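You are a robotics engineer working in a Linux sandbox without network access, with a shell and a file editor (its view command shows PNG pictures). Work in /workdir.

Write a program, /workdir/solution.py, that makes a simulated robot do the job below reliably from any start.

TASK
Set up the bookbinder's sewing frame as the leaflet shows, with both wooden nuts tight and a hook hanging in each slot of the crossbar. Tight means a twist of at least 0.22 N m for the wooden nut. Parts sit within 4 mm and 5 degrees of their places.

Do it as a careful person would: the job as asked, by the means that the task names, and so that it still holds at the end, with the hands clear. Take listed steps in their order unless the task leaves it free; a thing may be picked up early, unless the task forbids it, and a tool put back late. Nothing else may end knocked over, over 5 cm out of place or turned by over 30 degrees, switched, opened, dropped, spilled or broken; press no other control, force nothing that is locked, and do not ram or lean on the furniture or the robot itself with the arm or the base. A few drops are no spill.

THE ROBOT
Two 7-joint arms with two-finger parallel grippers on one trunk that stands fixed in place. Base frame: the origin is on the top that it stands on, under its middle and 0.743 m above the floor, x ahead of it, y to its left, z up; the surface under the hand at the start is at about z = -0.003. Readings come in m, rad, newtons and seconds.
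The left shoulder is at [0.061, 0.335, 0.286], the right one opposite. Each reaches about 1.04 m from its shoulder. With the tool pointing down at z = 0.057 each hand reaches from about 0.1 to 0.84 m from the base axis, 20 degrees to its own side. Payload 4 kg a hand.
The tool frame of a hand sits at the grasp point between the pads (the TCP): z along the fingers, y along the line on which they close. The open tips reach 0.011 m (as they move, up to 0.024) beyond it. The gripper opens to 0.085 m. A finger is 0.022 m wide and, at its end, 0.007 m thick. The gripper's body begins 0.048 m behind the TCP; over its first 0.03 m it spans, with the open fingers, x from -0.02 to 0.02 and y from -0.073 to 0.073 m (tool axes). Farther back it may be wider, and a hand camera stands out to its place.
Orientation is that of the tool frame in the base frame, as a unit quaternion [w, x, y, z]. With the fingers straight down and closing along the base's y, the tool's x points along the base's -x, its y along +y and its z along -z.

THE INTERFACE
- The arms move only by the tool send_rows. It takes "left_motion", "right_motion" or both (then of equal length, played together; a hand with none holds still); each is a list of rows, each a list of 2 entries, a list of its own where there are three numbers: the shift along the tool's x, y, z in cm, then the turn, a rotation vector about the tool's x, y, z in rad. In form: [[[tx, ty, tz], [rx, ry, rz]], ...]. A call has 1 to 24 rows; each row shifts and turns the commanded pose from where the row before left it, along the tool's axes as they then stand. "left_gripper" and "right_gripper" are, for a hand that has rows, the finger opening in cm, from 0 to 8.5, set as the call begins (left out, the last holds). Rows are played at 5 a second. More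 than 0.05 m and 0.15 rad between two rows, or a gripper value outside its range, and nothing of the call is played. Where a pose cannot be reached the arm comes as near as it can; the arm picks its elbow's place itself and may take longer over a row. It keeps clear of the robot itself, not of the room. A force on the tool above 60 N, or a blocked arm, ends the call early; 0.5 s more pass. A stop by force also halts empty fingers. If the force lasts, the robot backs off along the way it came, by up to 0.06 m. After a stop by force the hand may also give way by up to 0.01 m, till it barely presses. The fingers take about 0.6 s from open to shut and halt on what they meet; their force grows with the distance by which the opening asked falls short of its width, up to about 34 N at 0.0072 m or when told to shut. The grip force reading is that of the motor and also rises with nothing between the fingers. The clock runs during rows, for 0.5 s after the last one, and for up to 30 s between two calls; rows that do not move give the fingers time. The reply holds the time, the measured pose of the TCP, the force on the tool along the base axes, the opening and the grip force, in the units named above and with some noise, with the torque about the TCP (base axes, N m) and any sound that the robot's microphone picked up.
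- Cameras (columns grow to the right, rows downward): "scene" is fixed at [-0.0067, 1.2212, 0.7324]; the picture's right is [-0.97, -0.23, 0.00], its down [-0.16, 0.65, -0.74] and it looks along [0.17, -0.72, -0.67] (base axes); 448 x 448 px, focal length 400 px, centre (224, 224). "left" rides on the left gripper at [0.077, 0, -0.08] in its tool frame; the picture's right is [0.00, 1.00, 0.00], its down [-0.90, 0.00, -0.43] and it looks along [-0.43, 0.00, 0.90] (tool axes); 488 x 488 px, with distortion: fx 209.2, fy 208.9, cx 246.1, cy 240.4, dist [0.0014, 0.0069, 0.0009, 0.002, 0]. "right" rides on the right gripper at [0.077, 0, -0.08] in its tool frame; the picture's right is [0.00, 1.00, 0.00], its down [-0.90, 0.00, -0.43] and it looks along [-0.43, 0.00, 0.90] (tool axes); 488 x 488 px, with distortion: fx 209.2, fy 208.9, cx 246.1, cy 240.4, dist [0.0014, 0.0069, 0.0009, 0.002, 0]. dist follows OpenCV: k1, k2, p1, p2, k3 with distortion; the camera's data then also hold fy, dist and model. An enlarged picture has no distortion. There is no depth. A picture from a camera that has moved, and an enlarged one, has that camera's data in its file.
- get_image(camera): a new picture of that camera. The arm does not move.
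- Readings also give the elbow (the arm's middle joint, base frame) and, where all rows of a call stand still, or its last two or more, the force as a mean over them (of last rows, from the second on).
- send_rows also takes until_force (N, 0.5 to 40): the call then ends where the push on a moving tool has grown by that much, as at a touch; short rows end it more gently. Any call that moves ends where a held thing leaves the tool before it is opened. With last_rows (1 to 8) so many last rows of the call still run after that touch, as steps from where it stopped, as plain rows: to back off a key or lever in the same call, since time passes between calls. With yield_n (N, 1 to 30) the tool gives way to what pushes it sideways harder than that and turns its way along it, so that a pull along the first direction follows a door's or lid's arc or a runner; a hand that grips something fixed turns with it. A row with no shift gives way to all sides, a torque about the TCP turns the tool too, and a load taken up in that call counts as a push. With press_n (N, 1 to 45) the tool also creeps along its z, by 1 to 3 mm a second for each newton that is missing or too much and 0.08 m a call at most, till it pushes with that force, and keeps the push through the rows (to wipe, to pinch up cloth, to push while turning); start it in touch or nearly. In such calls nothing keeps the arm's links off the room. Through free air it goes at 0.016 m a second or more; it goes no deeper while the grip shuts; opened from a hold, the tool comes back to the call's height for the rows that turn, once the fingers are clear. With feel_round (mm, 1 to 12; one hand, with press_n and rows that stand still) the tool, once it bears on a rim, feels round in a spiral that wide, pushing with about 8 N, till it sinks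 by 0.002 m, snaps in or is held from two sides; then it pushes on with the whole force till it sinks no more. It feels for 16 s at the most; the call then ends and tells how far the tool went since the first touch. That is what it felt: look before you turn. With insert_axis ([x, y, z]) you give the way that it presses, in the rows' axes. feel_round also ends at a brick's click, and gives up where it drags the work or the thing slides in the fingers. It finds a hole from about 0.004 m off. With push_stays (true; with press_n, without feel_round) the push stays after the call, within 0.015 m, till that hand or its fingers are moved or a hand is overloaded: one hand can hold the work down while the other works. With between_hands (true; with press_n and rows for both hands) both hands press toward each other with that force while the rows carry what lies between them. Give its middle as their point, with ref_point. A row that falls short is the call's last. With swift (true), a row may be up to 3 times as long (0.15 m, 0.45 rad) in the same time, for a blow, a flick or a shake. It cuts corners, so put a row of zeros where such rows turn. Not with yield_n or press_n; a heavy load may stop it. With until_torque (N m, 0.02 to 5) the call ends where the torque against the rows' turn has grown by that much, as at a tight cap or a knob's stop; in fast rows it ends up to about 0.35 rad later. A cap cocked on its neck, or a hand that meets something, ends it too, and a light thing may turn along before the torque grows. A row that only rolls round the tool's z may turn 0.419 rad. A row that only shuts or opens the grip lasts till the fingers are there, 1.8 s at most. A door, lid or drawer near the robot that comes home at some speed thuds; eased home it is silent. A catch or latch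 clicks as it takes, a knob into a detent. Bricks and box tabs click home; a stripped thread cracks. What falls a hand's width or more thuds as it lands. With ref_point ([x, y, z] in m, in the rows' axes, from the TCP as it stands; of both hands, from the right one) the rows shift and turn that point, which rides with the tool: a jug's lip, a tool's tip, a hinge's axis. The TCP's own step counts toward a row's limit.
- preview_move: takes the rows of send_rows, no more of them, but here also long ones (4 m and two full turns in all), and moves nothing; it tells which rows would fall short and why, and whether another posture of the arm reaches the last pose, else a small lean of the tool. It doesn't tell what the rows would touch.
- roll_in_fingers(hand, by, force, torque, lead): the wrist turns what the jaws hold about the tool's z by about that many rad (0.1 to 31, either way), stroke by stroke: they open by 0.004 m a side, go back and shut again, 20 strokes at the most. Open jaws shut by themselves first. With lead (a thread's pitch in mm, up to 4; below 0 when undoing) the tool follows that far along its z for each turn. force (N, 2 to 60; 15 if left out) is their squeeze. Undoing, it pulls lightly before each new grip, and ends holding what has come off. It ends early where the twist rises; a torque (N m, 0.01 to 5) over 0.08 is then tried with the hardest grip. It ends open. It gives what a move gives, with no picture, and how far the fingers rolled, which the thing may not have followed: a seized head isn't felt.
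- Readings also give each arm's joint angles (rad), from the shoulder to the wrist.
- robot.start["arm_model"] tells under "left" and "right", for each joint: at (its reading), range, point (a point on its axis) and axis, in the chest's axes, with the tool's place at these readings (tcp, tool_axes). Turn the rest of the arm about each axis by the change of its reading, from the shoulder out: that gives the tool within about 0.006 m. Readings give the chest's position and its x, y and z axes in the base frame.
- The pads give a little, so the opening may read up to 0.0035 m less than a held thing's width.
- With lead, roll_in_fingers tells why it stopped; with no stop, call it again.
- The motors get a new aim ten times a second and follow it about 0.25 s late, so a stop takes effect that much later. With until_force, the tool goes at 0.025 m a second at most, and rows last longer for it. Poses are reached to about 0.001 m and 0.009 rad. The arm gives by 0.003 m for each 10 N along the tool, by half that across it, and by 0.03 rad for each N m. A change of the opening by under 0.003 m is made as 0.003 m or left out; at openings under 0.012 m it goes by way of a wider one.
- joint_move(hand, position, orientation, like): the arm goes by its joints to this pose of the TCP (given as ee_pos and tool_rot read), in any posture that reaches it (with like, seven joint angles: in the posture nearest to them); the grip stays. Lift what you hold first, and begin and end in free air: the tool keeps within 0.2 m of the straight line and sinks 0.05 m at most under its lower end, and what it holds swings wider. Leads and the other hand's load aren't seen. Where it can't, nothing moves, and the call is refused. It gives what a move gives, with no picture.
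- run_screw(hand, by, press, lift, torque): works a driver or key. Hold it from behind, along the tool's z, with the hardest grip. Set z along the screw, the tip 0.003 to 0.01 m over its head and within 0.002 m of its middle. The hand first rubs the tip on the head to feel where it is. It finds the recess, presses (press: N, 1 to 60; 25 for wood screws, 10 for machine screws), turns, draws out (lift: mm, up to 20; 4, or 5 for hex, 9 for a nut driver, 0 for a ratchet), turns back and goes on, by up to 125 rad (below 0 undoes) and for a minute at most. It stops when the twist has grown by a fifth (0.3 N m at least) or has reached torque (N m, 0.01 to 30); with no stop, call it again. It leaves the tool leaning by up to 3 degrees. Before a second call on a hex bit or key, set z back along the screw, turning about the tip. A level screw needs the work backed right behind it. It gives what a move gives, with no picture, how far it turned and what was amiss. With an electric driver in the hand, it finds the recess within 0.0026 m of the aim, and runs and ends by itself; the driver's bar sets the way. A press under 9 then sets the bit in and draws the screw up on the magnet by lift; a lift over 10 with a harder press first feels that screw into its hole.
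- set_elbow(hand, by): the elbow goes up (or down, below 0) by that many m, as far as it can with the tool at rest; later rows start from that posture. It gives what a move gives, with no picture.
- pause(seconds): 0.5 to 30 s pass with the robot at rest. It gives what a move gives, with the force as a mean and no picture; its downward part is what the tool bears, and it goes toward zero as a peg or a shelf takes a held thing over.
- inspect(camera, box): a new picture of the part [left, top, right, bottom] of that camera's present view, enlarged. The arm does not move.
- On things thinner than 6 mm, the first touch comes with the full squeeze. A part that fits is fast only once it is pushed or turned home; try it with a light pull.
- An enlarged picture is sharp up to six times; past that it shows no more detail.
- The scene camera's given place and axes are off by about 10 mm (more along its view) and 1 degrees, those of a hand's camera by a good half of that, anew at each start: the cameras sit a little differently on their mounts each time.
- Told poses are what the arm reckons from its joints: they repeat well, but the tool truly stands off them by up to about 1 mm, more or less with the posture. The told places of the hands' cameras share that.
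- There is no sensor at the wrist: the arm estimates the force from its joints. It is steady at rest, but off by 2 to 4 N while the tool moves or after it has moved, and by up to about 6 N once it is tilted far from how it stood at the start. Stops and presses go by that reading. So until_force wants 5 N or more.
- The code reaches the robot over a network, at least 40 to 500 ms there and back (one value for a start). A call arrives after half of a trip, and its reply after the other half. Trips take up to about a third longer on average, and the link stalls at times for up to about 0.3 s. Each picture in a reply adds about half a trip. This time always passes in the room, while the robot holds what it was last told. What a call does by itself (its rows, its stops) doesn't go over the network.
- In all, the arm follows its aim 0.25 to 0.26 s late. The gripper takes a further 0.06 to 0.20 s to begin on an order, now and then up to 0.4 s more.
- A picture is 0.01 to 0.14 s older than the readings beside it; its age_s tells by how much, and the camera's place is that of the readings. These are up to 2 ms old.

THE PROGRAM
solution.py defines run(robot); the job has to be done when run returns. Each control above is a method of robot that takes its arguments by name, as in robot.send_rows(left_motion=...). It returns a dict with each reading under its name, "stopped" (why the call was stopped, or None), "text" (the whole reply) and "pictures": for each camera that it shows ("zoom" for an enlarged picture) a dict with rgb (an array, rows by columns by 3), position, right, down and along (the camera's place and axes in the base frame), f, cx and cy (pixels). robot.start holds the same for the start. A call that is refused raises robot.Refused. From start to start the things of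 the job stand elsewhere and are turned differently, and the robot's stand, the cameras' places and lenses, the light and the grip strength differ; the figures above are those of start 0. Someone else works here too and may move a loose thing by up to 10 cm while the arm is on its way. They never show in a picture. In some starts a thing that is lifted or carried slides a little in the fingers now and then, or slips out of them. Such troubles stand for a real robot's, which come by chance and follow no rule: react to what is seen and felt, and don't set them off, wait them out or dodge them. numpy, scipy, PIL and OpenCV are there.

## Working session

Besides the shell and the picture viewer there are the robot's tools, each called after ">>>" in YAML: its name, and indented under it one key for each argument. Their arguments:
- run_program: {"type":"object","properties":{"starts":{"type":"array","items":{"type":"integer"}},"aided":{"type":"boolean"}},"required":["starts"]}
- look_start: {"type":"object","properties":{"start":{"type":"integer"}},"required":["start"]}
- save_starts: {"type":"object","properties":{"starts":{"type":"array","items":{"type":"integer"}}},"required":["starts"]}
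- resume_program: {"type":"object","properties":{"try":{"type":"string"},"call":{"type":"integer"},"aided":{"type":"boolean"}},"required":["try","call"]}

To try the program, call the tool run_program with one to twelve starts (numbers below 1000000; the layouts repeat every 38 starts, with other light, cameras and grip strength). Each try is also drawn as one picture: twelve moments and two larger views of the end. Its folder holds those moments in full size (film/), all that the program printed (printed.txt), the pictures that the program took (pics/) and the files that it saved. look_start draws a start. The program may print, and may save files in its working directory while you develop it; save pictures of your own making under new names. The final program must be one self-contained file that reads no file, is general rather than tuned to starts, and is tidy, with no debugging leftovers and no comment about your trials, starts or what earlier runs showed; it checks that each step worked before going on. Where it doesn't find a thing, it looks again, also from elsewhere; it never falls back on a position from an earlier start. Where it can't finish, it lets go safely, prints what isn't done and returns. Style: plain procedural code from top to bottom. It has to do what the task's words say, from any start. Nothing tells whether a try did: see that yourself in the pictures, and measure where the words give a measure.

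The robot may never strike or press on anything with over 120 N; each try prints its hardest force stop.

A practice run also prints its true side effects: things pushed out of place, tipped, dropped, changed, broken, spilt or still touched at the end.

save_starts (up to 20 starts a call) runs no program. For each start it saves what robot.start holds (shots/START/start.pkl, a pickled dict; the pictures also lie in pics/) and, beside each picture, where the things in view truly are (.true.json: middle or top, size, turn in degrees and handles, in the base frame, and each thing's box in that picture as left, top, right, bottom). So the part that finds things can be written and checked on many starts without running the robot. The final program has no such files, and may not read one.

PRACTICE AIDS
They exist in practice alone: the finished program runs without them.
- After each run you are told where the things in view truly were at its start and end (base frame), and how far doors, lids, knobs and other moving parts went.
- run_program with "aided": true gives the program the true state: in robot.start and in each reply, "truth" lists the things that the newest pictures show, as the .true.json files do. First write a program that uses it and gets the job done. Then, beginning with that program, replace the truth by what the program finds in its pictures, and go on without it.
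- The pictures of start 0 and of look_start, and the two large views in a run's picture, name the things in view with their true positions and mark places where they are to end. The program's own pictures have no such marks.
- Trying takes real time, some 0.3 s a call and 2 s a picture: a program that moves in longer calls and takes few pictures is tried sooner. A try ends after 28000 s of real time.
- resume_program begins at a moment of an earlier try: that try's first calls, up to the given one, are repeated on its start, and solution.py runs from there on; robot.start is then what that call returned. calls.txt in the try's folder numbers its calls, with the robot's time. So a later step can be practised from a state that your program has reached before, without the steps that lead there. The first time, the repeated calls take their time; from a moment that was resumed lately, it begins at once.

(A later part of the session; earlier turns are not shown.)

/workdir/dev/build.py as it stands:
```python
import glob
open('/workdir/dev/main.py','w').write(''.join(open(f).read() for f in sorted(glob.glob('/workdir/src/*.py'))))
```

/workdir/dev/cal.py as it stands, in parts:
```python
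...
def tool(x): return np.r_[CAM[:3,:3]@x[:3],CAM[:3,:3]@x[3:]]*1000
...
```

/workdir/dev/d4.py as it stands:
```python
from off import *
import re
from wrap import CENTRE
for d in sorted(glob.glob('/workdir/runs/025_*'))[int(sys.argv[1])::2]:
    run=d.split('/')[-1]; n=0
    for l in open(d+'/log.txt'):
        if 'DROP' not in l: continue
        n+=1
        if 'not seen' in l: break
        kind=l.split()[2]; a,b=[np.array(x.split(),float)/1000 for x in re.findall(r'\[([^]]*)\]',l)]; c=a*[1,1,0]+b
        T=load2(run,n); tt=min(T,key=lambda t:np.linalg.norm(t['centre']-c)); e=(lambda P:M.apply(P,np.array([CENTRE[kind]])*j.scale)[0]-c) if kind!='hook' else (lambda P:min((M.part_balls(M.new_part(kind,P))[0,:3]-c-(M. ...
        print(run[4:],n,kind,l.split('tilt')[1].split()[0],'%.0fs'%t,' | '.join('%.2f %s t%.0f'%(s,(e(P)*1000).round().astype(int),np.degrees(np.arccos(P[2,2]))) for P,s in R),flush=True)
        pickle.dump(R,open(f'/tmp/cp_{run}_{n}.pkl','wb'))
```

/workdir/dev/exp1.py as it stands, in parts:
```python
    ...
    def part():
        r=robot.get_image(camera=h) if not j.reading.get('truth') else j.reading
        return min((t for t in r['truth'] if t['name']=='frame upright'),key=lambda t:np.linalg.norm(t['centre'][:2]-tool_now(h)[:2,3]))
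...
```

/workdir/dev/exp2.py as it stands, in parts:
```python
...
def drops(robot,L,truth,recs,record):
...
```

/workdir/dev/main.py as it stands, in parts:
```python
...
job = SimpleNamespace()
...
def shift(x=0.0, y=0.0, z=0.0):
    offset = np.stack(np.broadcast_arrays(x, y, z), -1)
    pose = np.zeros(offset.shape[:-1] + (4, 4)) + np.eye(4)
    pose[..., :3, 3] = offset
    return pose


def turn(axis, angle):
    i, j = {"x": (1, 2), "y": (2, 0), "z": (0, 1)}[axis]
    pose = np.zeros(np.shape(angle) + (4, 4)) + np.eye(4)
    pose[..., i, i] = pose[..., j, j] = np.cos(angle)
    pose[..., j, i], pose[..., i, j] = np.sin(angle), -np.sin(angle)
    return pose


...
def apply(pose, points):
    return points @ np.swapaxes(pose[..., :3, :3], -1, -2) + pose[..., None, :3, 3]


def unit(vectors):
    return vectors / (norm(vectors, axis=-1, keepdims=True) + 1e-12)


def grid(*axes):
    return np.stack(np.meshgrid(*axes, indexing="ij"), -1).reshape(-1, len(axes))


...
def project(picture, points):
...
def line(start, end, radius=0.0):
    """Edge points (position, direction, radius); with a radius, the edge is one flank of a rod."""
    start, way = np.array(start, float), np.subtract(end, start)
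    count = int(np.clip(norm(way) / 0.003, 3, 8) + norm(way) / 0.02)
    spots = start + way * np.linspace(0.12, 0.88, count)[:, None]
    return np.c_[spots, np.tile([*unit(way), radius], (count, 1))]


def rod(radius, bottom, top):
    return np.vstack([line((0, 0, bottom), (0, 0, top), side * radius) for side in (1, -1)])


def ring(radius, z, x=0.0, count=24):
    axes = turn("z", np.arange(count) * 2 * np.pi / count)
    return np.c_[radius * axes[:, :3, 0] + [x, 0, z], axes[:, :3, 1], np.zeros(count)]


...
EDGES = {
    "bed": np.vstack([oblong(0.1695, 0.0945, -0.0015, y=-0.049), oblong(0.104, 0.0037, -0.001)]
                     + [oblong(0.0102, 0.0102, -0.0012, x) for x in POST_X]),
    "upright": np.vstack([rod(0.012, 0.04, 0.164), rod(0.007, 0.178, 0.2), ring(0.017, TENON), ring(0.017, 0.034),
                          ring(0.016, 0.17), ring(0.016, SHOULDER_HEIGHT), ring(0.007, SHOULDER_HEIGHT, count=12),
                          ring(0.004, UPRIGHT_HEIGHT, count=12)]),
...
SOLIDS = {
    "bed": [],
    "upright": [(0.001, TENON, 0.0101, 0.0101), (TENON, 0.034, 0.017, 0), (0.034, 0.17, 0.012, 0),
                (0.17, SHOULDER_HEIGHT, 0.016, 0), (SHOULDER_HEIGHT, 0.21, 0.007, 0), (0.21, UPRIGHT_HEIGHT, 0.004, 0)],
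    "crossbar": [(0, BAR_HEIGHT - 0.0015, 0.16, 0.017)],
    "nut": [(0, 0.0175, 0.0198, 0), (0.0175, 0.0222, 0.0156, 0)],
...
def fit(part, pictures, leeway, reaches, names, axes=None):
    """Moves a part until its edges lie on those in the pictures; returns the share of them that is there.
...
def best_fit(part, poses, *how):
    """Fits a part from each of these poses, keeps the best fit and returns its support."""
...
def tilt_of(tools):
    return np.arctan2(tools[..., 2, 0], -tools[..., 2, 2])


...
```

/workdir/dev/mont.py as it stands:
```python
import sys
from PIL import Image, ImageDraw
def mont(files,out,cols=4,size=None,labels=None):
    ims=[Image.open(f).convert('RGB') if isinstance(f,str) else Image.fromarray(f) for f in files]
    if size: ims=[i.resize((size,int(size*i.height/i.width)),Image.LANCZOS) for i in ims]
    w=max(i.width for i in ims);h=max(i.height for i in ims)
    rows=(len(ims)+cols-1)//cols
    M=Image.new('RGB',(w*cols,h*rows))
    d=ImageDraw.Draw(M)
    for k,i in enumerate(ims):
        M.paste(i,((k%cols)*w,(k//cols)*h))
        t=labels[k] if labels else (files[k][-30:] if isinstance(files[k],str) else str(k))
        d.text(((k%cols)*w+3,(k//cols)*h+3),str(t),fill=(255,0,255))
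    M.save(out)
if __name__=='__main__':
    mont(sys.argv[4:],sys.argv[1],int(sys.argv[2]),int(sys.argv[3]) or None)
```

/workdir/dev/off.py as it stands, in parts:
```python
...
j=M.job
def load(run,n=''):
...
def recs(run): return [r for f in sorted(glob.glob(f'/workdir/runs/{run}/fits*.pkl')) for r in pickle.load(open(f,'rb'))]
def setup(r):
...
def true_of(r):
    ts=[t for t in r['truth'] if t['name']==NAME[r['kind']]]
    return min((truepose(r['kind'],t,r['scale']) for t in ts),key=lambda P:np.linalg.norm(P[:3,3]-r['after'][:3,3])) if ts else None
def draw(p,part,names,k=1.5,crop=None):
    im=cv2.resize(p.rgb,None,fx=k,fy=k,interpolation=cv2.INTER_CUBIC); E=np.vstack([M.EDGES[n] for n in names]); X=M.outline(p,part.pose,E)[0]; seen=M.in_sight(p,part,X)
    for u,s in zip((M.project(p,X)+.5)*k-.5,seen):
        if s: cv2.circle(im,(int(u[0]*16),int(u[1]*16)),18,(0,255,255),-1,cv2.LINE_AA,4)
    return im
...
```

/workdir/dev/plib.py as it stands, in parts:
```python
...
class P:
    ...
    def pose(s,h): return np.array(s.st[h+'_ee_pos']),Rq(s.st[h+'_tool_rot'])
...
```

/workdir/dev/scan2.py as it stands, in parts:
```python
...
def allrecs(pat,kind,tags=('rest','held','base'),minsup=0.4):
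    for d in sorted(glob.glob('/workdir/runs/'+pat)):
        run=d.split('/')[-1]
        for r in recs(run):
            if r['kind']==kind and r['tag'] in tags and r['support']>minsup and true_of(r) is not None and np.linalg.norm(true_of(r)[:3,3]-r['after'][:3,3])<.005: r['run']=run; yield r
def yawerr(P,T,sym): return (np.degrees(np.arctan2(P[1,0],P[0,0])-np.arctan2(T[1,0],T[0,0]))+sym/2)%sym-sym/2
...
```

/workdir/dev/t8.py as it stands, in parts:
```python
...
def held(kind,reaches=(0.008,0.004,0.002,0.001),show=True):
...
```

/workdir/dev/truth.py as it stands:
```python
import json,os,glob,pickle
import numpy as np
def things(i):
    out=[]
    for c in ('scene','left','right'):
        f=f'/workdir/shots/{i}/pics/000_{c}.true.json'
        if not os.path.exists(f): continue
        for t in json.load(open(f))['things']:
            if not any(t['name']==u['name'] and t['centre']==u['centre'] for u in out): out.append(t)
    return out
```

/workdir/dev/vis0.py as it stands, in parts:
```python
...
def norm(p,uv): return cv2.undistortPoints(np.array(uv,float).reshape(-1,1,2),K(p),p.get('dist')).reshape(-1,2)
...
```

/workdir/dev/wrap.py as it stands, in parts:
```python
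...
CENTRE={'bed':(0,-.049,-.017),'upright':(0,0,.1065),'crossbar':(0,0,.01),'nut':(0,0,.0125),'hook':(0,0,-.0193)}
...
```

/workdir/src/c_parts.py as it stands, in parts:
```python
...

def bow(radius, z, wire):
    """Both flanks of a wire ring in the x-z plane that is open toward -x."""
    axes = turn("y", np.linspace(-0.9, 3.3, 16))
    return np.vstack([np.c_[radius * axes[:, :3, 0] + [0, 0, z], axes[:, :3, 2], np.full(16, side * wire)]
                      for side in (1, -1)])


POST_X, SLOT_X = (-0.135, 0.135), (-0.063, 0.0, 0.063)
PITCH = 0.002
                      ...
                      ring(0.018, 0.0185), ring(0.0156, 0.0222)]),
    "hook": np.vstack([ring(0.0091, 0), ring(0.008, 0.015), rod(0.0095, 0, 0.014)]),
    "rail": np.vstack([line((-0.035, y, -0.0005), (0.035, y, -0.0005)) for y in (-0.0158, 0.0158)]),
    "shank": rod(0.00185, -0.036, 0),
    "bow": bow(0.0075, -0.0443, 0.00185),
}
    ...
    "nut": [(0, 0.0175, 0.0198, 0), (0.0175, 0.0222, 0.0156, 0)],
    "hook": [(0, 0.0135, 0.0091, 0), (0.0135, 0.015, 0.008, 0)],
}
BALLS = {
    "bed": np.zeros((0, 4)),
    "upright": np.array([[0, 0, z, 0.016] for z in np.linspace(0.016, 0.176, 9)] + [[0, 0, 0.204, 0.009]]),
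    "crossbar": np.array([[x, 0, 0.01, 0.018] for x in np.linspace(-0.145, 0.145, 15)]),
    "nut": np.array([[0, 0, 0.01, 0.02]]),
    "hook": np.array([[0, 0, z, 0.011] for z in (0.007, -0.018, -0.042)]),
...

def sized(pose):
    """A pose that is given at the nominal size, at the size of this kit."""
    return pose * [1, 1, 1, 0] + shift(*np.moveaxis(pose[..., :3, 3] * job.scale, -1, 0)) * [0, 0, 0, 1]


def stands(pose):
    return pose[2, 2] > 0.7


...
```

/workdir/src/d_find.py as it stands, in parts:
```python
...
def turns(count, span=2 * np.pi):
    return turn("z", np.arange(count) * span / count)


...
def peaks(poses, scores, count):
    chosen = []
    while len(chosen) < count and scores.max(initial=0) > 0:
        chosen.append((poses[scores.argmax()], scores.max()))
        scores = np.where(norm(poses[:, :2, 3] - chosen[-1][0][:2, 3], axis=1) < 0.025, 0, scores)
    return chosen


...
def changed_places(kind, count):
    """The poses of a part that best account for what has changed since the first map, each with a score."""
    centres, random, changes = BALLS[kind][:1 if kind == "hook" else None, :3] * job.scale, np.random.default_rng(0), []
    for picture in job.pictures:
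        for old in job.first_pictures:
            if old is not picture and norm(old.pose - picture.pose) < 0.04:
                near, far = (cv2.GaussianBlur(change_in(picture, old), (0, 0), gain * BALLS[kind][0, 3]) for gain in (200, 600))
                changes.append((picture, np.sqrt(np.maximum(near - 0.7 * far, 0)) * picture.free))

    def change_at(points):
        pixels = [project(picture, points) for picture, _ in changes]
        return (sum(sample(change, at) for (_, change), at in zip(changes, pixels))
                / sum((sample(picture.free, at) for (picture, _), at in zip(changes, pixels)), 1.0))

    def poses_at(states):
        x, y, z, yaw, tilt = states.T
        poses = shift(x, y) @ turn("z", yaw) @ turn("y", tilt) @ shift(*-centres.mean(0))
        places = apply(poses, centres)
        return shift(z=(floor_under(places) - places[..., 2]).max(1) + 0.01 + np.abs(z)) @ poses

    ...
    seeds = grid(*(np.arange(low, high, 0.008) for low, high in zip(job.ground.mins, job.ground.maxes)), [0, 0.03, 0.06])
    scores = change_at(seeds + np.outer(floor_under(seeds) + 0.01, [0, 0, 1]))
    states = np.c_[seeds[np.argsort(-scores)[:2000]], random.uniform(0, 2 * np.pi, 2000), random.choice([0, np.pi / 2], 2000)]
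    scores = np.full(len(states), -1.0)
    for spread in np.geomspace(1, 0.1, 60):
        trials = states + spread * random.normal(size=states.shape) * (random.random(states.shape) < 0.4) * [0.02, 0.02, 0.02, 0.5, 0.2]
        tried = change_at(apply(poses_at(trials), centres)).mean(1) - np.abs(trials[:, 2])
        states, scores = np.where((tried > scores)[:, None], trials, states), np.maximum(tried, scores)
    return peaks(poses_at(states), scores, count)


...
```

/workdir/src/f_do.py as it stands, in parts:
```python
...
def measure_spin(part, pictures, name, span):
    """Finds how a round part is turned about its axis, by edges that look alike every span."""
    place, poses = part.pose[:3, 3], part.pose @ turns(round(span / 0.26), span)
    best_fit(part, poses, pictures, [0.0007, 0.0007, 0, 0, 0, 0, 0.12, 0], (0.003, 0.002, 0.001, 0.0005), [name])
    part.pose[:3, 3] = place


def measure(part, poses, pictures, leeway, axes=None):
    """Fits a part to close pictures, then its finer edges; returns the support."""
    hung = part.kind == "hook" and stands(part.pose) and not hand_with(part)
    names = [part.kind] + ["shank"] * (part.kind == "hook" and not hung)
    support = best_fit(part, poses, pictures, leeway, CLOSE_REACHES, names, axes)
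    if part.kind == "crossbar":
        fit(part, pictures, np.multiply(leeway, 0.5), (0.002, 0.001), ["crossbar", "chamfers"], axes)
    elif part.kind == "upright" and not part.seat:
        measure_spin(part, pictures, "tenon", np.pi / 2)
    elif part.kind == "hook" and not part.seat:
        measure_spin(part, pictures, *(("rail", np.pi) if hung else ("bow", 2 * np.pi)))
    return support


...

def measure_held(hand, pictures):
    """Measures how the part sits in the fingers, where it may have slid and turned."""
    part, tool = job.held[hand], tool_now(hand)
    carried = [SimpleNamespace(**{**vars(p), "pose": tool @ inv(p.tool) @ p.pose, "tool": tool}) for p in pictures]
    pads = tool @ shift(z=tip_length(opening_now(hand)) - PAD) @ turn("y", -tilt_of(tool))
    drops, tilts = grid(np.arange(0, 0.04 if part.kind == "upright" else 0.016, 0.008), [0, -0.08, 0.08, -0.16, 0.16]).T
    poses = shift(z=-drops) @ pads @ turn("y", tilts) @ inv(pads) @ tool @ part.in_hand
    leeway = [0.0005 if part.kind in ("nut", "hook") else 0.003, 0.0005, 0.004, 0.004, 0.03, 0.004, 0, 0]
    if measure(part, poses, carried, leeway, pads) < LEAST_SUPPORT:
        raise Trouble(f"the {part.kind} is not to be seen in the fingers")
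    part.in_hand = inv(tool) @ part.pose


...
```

```bash
cd /workdir && python - <<'E'
p='src/d_find.py'; s=open(p).read()
s=s.replace('''        poses = shift(x, y) @ turn("z", yaw) @ turn("y", tilt) @ shift(*-centres.mean(0))
''','''        poses = shift(x, y) @ turn("z", yaw) @ turn("y", tilt)
''')
s=s.replace('''    centres, random, changes = BALLS[kind][:1 if kind == "hook" else None, :3] * job.scale, np.random.default_rng(0), []
''','''    centres = (BALLS[kind][:1 if kind == "hook" else None, :3] - [0, 0, MIDDLE[kind]]) * job.scale
    radius, random, changes = BALLS[kind][0, 3] * job.scale, np.random.default_rng(0), []
''').replace("gain * BALLS[kind][0, 3])","gain * radius)").replace(".max(1) + 0.01 + np.abs(z))",".max(1) + 0.8 * radius + np.abs(z))")
s=s.replace("    return peaks(poses_at(states), scores, count)","    return [(pose @ shift(z=-MIDDLE[kind] * job.scale), score) for pose, score in peaks(poses_at(states), scores, count)]")
open(p,'w').write(s)
p='src/c_parts.py'; s=open(p).read()
s=s.replace('''

def sized(pose):''','''MIDDLE = {"upright": 0.106, "crossbar": 0.01, "nut": 0.011, "hook": 0.007}  # of a part's bulk, on its z axis


def sized(pose):''')
open(p,'w').write(s)
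p='src/f_do.py'; s=open(p).read()
s=s.replace('''def measure_held(hand''','''def tumbles(part):
    """The poses in which a part may have come to rest about where it is thought to be."""
    middle = shift(z=MIDDLE[part.kind] * job.scale)
    if part.kind == "crossbar":
        return part.pose @ shift(np.linspace(-0.036, 0.036, 7))
    if part.kind == "upright":
        ends, slides = grid([0] if stands(part.pose) else [0, np.pi], np.linspace(-0.024, 0.024, 5)).T
        return part.pose @ middle @ turn("y", ends) @ shift(z=slides) @ inv(middle)
    attitudes = np.vstack([turns(count) @ turn("y", tilt) for tilt, count in ((0, 1), (0.8, 12), (1.5, 20), (2.3, 8), (np.pi, 1))])
    return shift(*(part.pose @ middle)[:3, 3]) @ attitudes @ inv(middle)


def measure_held(hand''')
open(p,'w').write(s)
E
cd dev; cat > d5.py <<'E'
from off import *
import re
from wrap import CENTRE
out=[]
for d in sorted(glob.glob('/workdir/runs/025_*'))[int(sys.argv[1])::2]:
    run=d.split('/')[-1]; n=0; R=[r for r in recs(run) if r['tag']=='drop']
    for l in open(d+'/log.txt'):
        if 'DROP' not in l: continue
        n+=1
        if 'not seen' in l: break
        kind=l.split()[2]; a,b=[np.array(x.split(),float)/1000 for x in re.findall(r'\[([^]]*)\]',l)]; c=a*[1,1,0]+b
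        r=[r for r in R if np.linalg.norm(r['before'][:3,3]-c)<.002]
        if not r or kind not in sys.argv[2]: continue
        r=r[0]; part,pics=setup(r); j.parts=[q for q in j.parts if q.kind!='hook']; mid=lambda P:M.apply(P,np.array([[0,0,M.MIDDLE[kind]]])*j.scale)[0]
        C=[P for P,s in pickle.load(open(f'/tmp/cp_{run}_{n}.pkl','rb')) if np.linalg.norm(mid(P)-c)<.04]
        part.pose=C[0] if C else M.shift(*c+[.005,.005,-.02]); t=time.time()
        s=M.measure(part,M.tumbles(part),pics,[.006,.006,.006,.12,.12,.12,0,0]); t=time.time()-t
        print(run[4:],n,kind,l.split('tilt')[1].split()[0],'%.0fs'%t,'%.2f %s t%.0f'%(s,((M.apply(part.pose,np.array([CENTRE[kind]])*j.scale)[0]-c)*1000).round(1),np.degrees(np.arccos(part.pose[2,2]))),flush=True)
        out.append((kind,cv2.resize(draw(pics[-1],part,[kind]+{'hook':['shank','bow'],'upright':['tenon']}.get(kind,[]),1),(300,300),interpolation=cv2.INTER_AREA),dict(r,after=part.pose,support=s)))
pickle.dump(out,open(f'/tmp/d5_{sys.argv[1]}.pkl','wb'))
E
cat > par.sh <<'E'
#!/bin/bash
export OMP_NUM_THREADS=1 OPENBLAS_NUM_THREADS=1; f=$1; shift; python $f 0 "$@" > /tmp/o0 2>&1 & sleep 1.5; python $f 1 "$@" > /tmp/o1 2>&1; wait; cat /tmp/o0 /tmp/o1
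E
chmod +x par.sh; ./par.sh d4.py >/dev/null; ./par.sh d5.py hook,nut,upright,crossbar | sort -k3,3
```

```text
start20 6 crossbar 0 1s 0.94 [ 0.   0.6 -0.4] t1
start25 6 crossbar 0 1s 0.46 [-49.6 -17.   -3.4] t2
start27 6 crossbar 0 1s 0.31 [46.  11.1  0.4] t0
start20 1 hook 82 3s 0.80 [-0.6 -0.  -1.8] t81
start20 2 hook 90 5s 0.30 [4.3 6.4 9.7] t134
start20 3 hook 84 3s 0.91 [ 0.4  1.  -1.4] t83
start21 1 hook 82 5s 0.84 [ 0.4 -0.9 -0.8] t82
start21 2 hook 82 3s 0.84 [-0.   0.2  0.2] t82
start21 3 hook 82 3s 0.84 [ 0.6  0.3 -2.6] t81
start22 1 hook 82 3s 0.63 [-0.3  0.1 -0.1] t82
start22 2 hook 90 4s 0.89 [-0.2 -0.   0.5] t89
start22 3 hook 84 5s 0.91 [ 0.6 -0.6 -0.8] t83
start25 1 hook 87 5s 0.81 [-0.7 -1.  -0.8] t87
start25 2 hook 82 5s 0.78 [-1.5 -0.4  0.3] t83
start25 3 hook 92 5s 0.84 [-1.2 -0.1  0.2] t92
start27 1 hook 89 5s 0.91 [ 0.4 -0.   0.3] t89
start27 2 hook 82 5s 0.85 [ 0.3 -0.1 -0.2] t82
start27 3 hook 82 3s 0.91 [0.9 1.  0.3] t83
start28 1 hook 82 5s 0.86 [ 4.  -1.6 -1.8] t81
start28 2 hook 89 3s 0.89 [-0.1 -0.4 -2.9] t91
start28 3 hook 0 5s 0.83 [-0.6  0.2  0.4] t2
start29 1 hook 46 3s 0.93 [-0.6  0.2  0.4] t47
start29 2 hook 82 5s 0.76 [0.  0.1 0.6] t82
start29 3 hook 88 4s 0.64 [ 14.3 -60.  -12.9] t79
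start30 2 hook 82 5s 0.82 [-0.5 -0.3  0.5] t84
start30 3 hook 82 5s 0.83 [-0.6 -0.2 -0.6] t82
start20 4 nut 180 4s 0.90 [ 0.1  0.6 -0. ] t180
start20 5 nut 0 4s 0.68 [0.3 1.  0. ] t1
start22 4 nut 90 4s 0.86 [ 0.1 -0.8 -0.2] t90
start22 5 nut 0 4s 0.65 [-0.1 -0.9 -0.8] t0
start25 4 nut 180 4s 0.87 [ 0.3  0.1 -1.6] t179
start25 5 nut 0 4s 0.72 [ 0.9 -0.5  1.4] t1
start27 5 nut 180 4s 0.95 [ 0.4 -0.  -0.4] t179
start28 4 nut 0 4s 0.63 [-0.8  1.  -1.4] t1
start28 5 nut 90 5s 0.77 [-0.2  0.2 -1.4] t89
start29 4 nut 125 4s 0.88 [-0.3 -0.6 -0.3] t125
start20 7 upright 0 1s 0.87 [-0.4  0.5 -0.8] t0
start20 8 upright 90 2s 0.87 [ 0.8  0.4 -1. ] t91
start25 7 upright 90 2s 0.84 [ 0.5 -1.6 -2.2] t90
start27 7 upright 0 1s 0.86 [ 0.5 -0.6 -0.7] t0
```

```bash
cd /workdir/dev; cat > d6.py <<'E'
from off import *
O=sum((pickle.load(open(f'/tmp/d5_{k}.pkl','rb')) for k in(0,1)),[]); pickle.dump([r for k,i,r in O],open('/workdir/runs/drops.pkl','wb'))
ims=[]
for k,i,r in O:
    if k=='hook' and r['support']>.6:
        part,pics=setup(r); j.parts=[]; part.pose=r['after']; im=draw(pics[-1],part,['hook','shank','bow'],2); u=(M.project(pics[-1],M.apply(part.pose,np.array([[0,0,-.041]])*j.scale))[0]*2).astype(int)
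        ims.append(cv2.getRectSubPix(im,(280,280),(float(u[0]),float(u[1]))))
mont(ims[:18],'/tmp/a.png',6)
E
python d6.py
```

```text
(no output)
```

View /tmp/a.png

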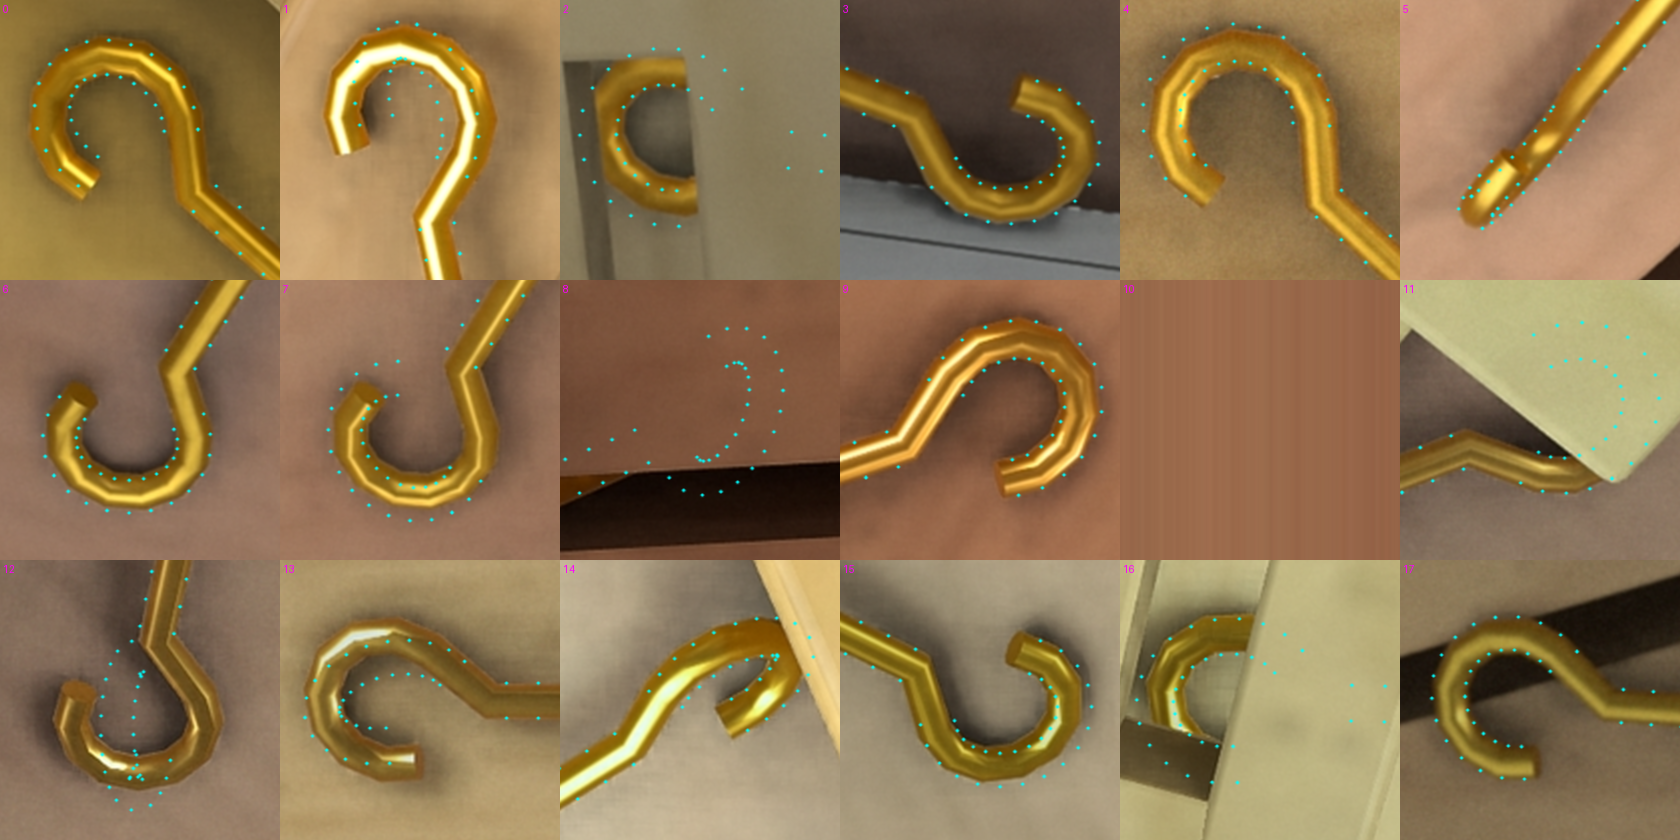

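```bash
cd /workdir/dev; cat > h3.py <<'E'
from off import *
from main import line,rod,ring,turn
R=[r for r in pickle.load(open('/workdir/runs/drops.pkl','rb')) if r['kind']=='hook' and r['support']>.6]; R=[R[k] for k in (0,1,3,4,6,7,9,12,13,15,17,20,21)]
def build(w,kink,zc,rb,a0,a1,r0,r1,rt,zt,z0):
    ax=turn('y',np.linspace(a0,a1,16)); P=rb*ax[:,:3,0]+[0,0,zc]
    M.EDGES['bow']=np.vstack([np.c_[P,ax[:,:3,2],np.full(16,s*w)] for s in(1,-1)]+[line((0,0,kink),P[0],s*w) for s in(1,-1)]); M.EDGES['shank']=rod(w,kink,0)
    M.EDGES['hook']=np.vstack([ring(r0,z0),ring(rt,zt),rod(r1,0,.014)]); M.SOLIDS['hook']=[(z0,.0135,r0,0),(.0135,zt,rt,0)]
x=np.array([.0015,-.030,-.0443,.0077,-.6,3.3,.0091,.0095,.008,.015,0]); steps=[.0001,.0004,.0002,.0001,.1,0,.0002,.0001,.0002,.0002,0]; build(*x)
for r in R:
    part,pics=setup(r); j.parts=[]; M.best_fit(part,r['after']@M.turns(8),pics,[.001,.001,.002,.02,.02,.02,.2,0],(.003,.002,.001),['hook','shank','bow']); r['pp']=part,pics; r['P']=part.pose
def score(x):
    build(*x); v=[]
    for r in R:
        part,pics=r['pp']; j.scale=r['scale']; part.pose=r['P']; v.append(M.fit(part,pics[1::2],[.001,.001,.002,.02,.02,.02,.05,0],(.001,.0006,.0004),['hook','shank','bow']))
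    return np.mean(v)
best=score(x); print(best)
for _ in range(3):
    for i in range(len(x)):
        for d in (1,-1):
            while steps[i]:
                y=x.copy(); y[i]+=d*steps[i]; s=score(y)
                if s>best: x,best=y,s
                else: break
    print(x.round(5).tolist(),best)
score(x); ims=[]
for r in R:
    part,pics=r['pp']; j.scale=r['scale']; ims.append(draw(pics[-1],part,['hook','shank','bow'],1.3)[60:-60,60:-60]); print(((M.apply(part.pose,np.array([[0,0,-.0193]])*j.scale)[0]-r['before'][:3,3])*1000).round(1))
mont(ims[:6],'/tmp/a.png',3)
E
python h3.py
```

```text
0.6740310254664782
[0.0014, -0.0312, -0.0443, 0.0077, -0.6, 3.3, 0.0089, 0.0095, 0.008, 0.015, 0.0] 0.7012645431740328
[0.0014, -0.0312, -0.0441, 0.0077, -0.5, 3.3, 0.0089, 0.0095, 0.008, 0.015, 0.0] 0.7167841426807701
[0.0014, -0.0308, -0.0441, 0.0077, -0.5, 3.3, 0.0089, 0.0095, 0.008, 0.015, 0.0] 0.7212952048477889
[-0.5  0.1 -1.6]
[-0.2  0.8  0.1]
[-0.1 -0.1  0.8]
[ 0.6 -0.4 -0.9]
[ 0.2 -0.2 -0.2]
[1.3 1.  0.2]
[-0.1  0.2  0.9]
[-0.   0.4 -0.1]
[ 0.7  0.6 -2.4]
[-0.9 -0.2 -0.3]
[ 4.  -1.7 -1.6]
[-0.6  0.3  0.1]
[-0.6 -0.3 -0.6]
```

View /tmp/a.png

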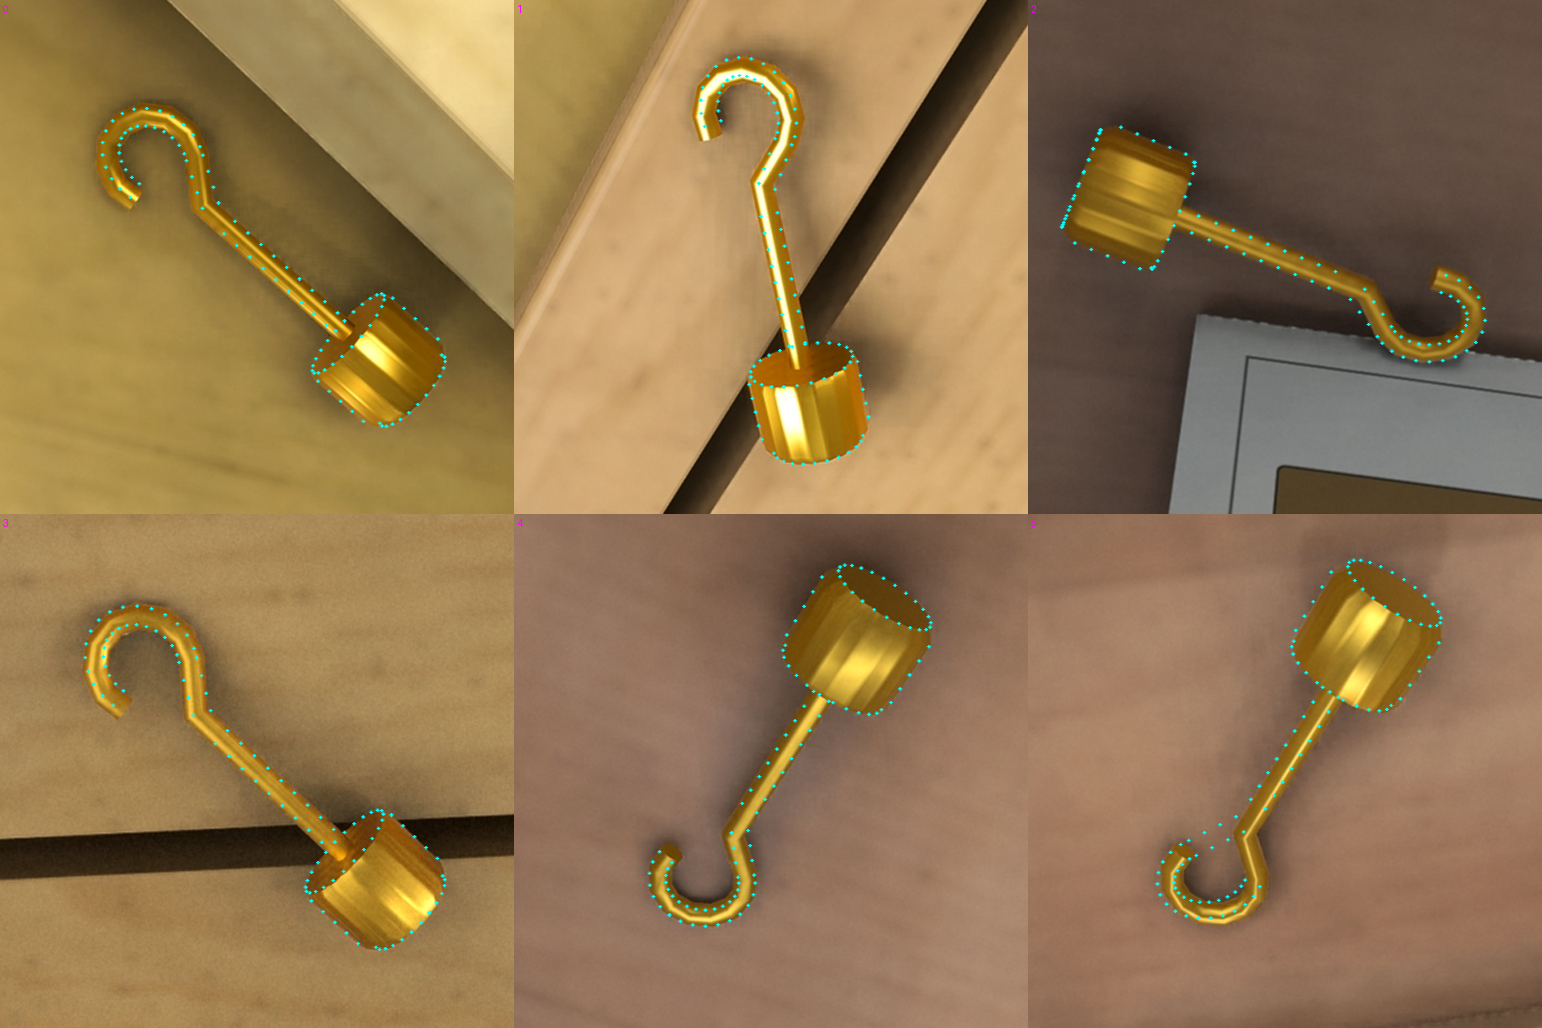

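```bash
cd /workdir && python - <<'E'
p='src/c_parts.py'; s=open(p).read()
old=s[s.index('def bow(radius'):s.index('POST_X, SLOT_X')]
new='''def bow(neck, z, radius, wire):
    """Both flanks of a wire that leaves the z axis at neck and curls round in the x-z plane, open toward -x."""
    axes = turn("y", np.linspace(-0.5, 3.6, 16))
    curl, start = radius * axes[:, :3, 0] + [0, 0, z], np.array([0, 0, neck])
    path = np.vstack([np.c_[np.linspace(start, curl[0], 10)[1:-1], np.tile(unit(curl[0] - start), (8, 1))],
                      np.c_[curl, axes[:, :3, 2]]])
    return np.vstack([np.c_[path, np.full(len(path), side * wire)] for side in (1, -1)])


'''
s=s.replace(old,new).replace('"shank": rod(0.00185, -0.036, 0)','"shank": rod(0.0015, -0.031, 0)').replace('bow(0.0075, -0.0443, 0.00185)','bow(-0.0308, -0.0441, 0.0077, 0.0015)').replace('ring(0.0091, 0), ring(0.008','ring(0.009, 0), ring(0.008').replace('(0, 0.0135, 0.0091, 0)','(0, 0.0135, 0.009, 0)')
open(p,'w').write(s)
p='src/f_do.py'; s=open(p).read()
s=s.replace('''    elif part.kind == "hook" and not part.seat:
        measure_spin(part, pictures, *(("rail", np.pi) if hung else ("bow", 2 * np.pi)))
''','''    elif hung and not part.seat:
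        measure_spin(part, pictures, "rail", np.pi)
    elif part.kind == "hook" and not hung:
        measure_spin(part, pictures, "bow", 2 * np.pi)
        fit(part, pictures, [*np.multiply(leeway[:6], 0.5), 0.05, 0], (0.001, 0.0005), names + ["bow"], axes)
''')
open(p,'w').write(s)
E
cd dev; cat > h4.py <<'E'
from scan2 import *
if not os.path.exists('/workdir/runs/heldhooks.pkl'):
    R=[r for r in allrecs('02[24]_*','hook',('held',))]; pickle.dump(R,open('/workdir/runs/heldhooks.pkl','wb'))
for r in pickle.load(open('/workdir/runs/heldhooks.pkl','rb'))[int(sys.argv[1])::2]:
    T=true_of(r); part,pics=setup(r); h=pics[0].hand; j.held[h]=part; part.in_hand=np.linalg.inv(pics[-1].tool)@r['before']; ih=np.linalg.inv(pics[-1].tool)@T
    t=min([t for t in r['truth'] if t['name']=='tape hook'],key=lambda t:np.linalg.norm(t['centre']-T[:3,3])); M.measure_held(h,pics)
    c=lambda P:M.apply(P,np.array([[0,0,-.0193*j.scale]]))[0]; R=pics[-1].tool[:3,:3]
    print('%4.0f'%np.degrees(np.arctan2(ih[1,0],ih[0,0])),r['run'][4:],'tt %3.0f'%np.degrees(M.tilt_of(pics[-1].tool)),'yaw %6.1f'%yawerr(part.pose,T,360),((c(part.pose)-t['centre'])@R*1000).round(1),'tilt',t['tilt'],'%.1f'%np.degrees(np.arccos(part.pose[2,2])))
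E
python h4.py 0 >/dev/null; ./par.sh h4.py | sort -n | awk '{printf "%-75s%s", $0, (NR%2?"":"\n")}'
```

```text
-179 start12 tt   0 yaw -176.0 [ 0.5 -0.3 -0.7] tilt 0 0.7                 -165 start15 tt  -9 yaw   15.6 [-1.5  0.4 -0. ] tilt 0 1.4                 
-160 start15 tt  -0 yaw   20.0 [-0.2 -0.6  0.4] tilt 0 0.6                  -34 start15 tt   0 yaw    3.5 [-0.2  0.1  0.8] tilt 0 0.9                 
 -34 start18 tt  -8 yaw  -31.4 [-2.3 -0.1  0.3] tilt 0 1.5                  -34 start18 tt  -8 yaw  178.8 [-1.2 -0.4  1.4] tilt 0 0.6                 
 -33 start15 tt   0 yaw    4.3 [-0.3 -0.9  0.8] tilt 0 1.1                  -33 start18 tt  -6 yaw    0.6 [0.3 0.4 0.7] tilt 2 2.8                    
 -33 start18 tt  -6 yaw   -0.6 [-1.1  0.2  0.9] tilt 2 2.1                  -33 start18 tt  -6 yaw  141.0 [-0.1 -0.8 -0.5] tilt 3 1.8                 
 -33 start18 tt  -7 yaw    1.4 [ 1.  -0.1  1. ] tilt 1 2.5                  -33 start18 tt  -8 yaw    1.9 [-0.5  0.2  1.3] tilt 0 0.9                 
 -33 start18 tt  -8 yaw   -3.1 [-0.1 -0.1  0.6] tilt 1 0.2                  -33 start18 tt  -8 yaw  178.5 [-0.1  0.3  0.4] tilt 1 1.4                 
 -33 start18 tt  -9 yaw    1.8 [-0.7  0.3 -0.4] tilt 0 0.6                  -16 start15 tt   1 yaw    3.6 [ 0.  -0.4  0.4] tilt 1 2.1                 
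 -15 start15 tt  -0 yaw -177.9 [-0.7 -0.4 -0.1] tilt 0 1.9                  -14 start9 tt   0 yaw  179.9 [-0.7 -0.4  2.7] tilt 0 0.7                  
 -13 start9 tt  -0 yaw    1.3 [ 0.6 -0.1  1.1] tilt 0 1.4                   -12 start19 tt  -4 yaw  178.7 [-0.6 -0.1  0.1] tilt 7 6.9                 
 -12 start19 tt  -9 yaw    0.2 [-0.7 -0.5 -0. ] tilt 1 1.0                  -12 start19 tt -11 yaw  169.8 [-0.8 -0.4 -0.1] tilt 1 1.3                 
  -0 start12 tt  -0 yaw  179.4 [ 0.1  0.  -0.4] tilt 0 0.5                    1 start15 tt  -0 yaw   -3.7 [-0.  -0.8  0.2] tilt 0 1.4                 
   5 start15 tt   2 yaw   -1.1 [-0.2 -0.9  0.1] tilt 2 2.3                    6 start15 tt   0 yaw   -1.3 [-0.3 -1.2 -0.5] tilt 0 1.8                 
   8 start15 tt   0 yaw -171.9 [-0.7  0.5 -0. ] tilt 0 2.4                    9 start15 tt   3 yaw    0.5 [-0.  -0.9  0.4] tilt 3 3.3                 
   9 start15 tt  -0 yaw -176.3 [-0.9 -0.9  0.2] tilt 0 1.4                   10 start15 tt   2 yaw    2.3 [-0.6 -1.1  0.6] tilt 2 3.2                 
  10 start15 tt  -0 yaw -178.3 [-1.5 -0.3  0.7] tilt 0 1.0                   11 start9 tt   0 yaw   -1.6 [-0.9 -0.3  0.8] tilt 0 0.4                  
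  13 start15 tt  -8 yaw   -0.8 [-1.4 -1.   0.3] tilt 0 2.2                   16 start9 tt  -0 yaw   -1.4 [-0.4 -0.5  2.2] tilt 0 0.9                  
  18 start9 tt   0 yaw   -2.8 [ 0.3 -0.1  2.2] tilt 0 0.6                    19 start9 tt   1 yaw   -0.7 [-1.3  0.1  2. ] tilt 1 0.2                  
 114 start15 tt  -0 yaw   19.1 [ 0.4 -0.1  0.6] tilt 0 1.0                  122 start15 tt  11 yaw  -58.5 [-0.5 -0.1  1.6] tilt 10 10.6               
 131 start18 tt -53 yaw    4.0 [ 2.3 -0.2 -5.4] tilt 4 2.9                  134 start18 tt -48 yaw   -3.1 [ 0.9 -0.3 -2.4] tilt 7 8.8                 
 138 start18 tt -40 yaw   -0.6 [-0.1 -0.2 -0.4] tilt 8 7.3                  140 start18 tt -34 yaw   -4.2 [-0.9 -0.   0. ] tilt 7 6.4                 
 143 start18 tt -29 yaw   -4.4 [-1.1 -0.  -0.2] tilt 3 2.4                  143 start18 tt -30 yaw   -4.0 [-1.   0.   0.7] tilt 6 5.3                 
 145 start18 tt -24 yaw   -3.0 [-1.  -0.4  1. ] tilt 5 4.5                  145 start18 tt -26 yaw  -30.8 [-2.4 -0.6  1.4] tilt 0 1.5                 
 146 start18 tt -26 yaw    1.9 [ 0.2  0.3 -0.1] tilt 0 0.7                  164 start9 tt  -0 yaw   -7.4 [-0.6 -0.9  2. ] tilt 0 1.0                  
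 165 start9 tt  -0 yaw    1.2 [ 0.  -0.6  1.8] tilt 0 1.2                   165 start9 tt  -0 yaw -179.7 [-0.5 -0.6  2.9] tilt 0 0.6                  
 165 start9 tt  -2 yaw    0.9 [-0.7  0.5  2.9] tilt 2 0.6                   166 start15 tt   0 yaw  -18.7 [-1.1 -0.1 -0.8] tilt 0 2.6                 
 167 start9 tt  -0 yaw -179.6 [-0.6 -0.   1.9] tilt 0 0.6                   177 start15 tt   0 yaw  178.2 [-0.8 -0.5  0.1] tilt 0 1.6                 
 179 start16 tt -26 yaw    1.4 [-0.1 -0.  -0.4] tilt 0 0.6                  180 start12 tt   0 yaw    1.5 [ 0.4 -0.2 -0.7] tilt 0 0.8                 
 180 start15 tt  -0 yaw  176.4 [-1.  -0.1 -0.9] tilt 0 1.5                  180 start16 tt -17 yaw -178.6 [ 1.3 -1.  -1.6] tilt 0 1.1                 
```

```bash
cd /workdir/dev; cat > h5.py <<'E'
from scan2 import *
ims=[]
for r in pickle.load(open('/workdir/runs/heldhooks.pkl','rb')):
    T=true_of(r); part,pics=setup(r); h=pics[0].hand; j.held[h]=part; part.in_hand=np.linalg.inv(pics[-1].tool)@r['before']; ih=np.linalg.inv(pics[-1].tool)@T; g=np.degrees(np.arctan2(ih[1,0],ih[0,0]))
    if abs((g+90)%180-90)<14 or len(ims)>=18: continue
    M.measure_held(h,pics); e=yawerr(part.pose,T,360)
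    if abs(e)>3.2:
        im=draw(pics[-1],part,['hook','shank','bow'],2); u=(M.project(pics[-1],M.apply(part.pose,np.array([[0,0,-.036]])*j.scale))[0]*2).astype(int)
        im=cv2.getRectSubPix(im,(280,280),(float(u[0]),float(u[1]))); cv2.putText(im,'g%.0f e%.0f'%(g,e),(30,20),0,.6,(255,255,255),2); ims.append(im)
mont(ims,'/tmp/a.png',6)
E
python h5.py
```

```text
(no output)
```

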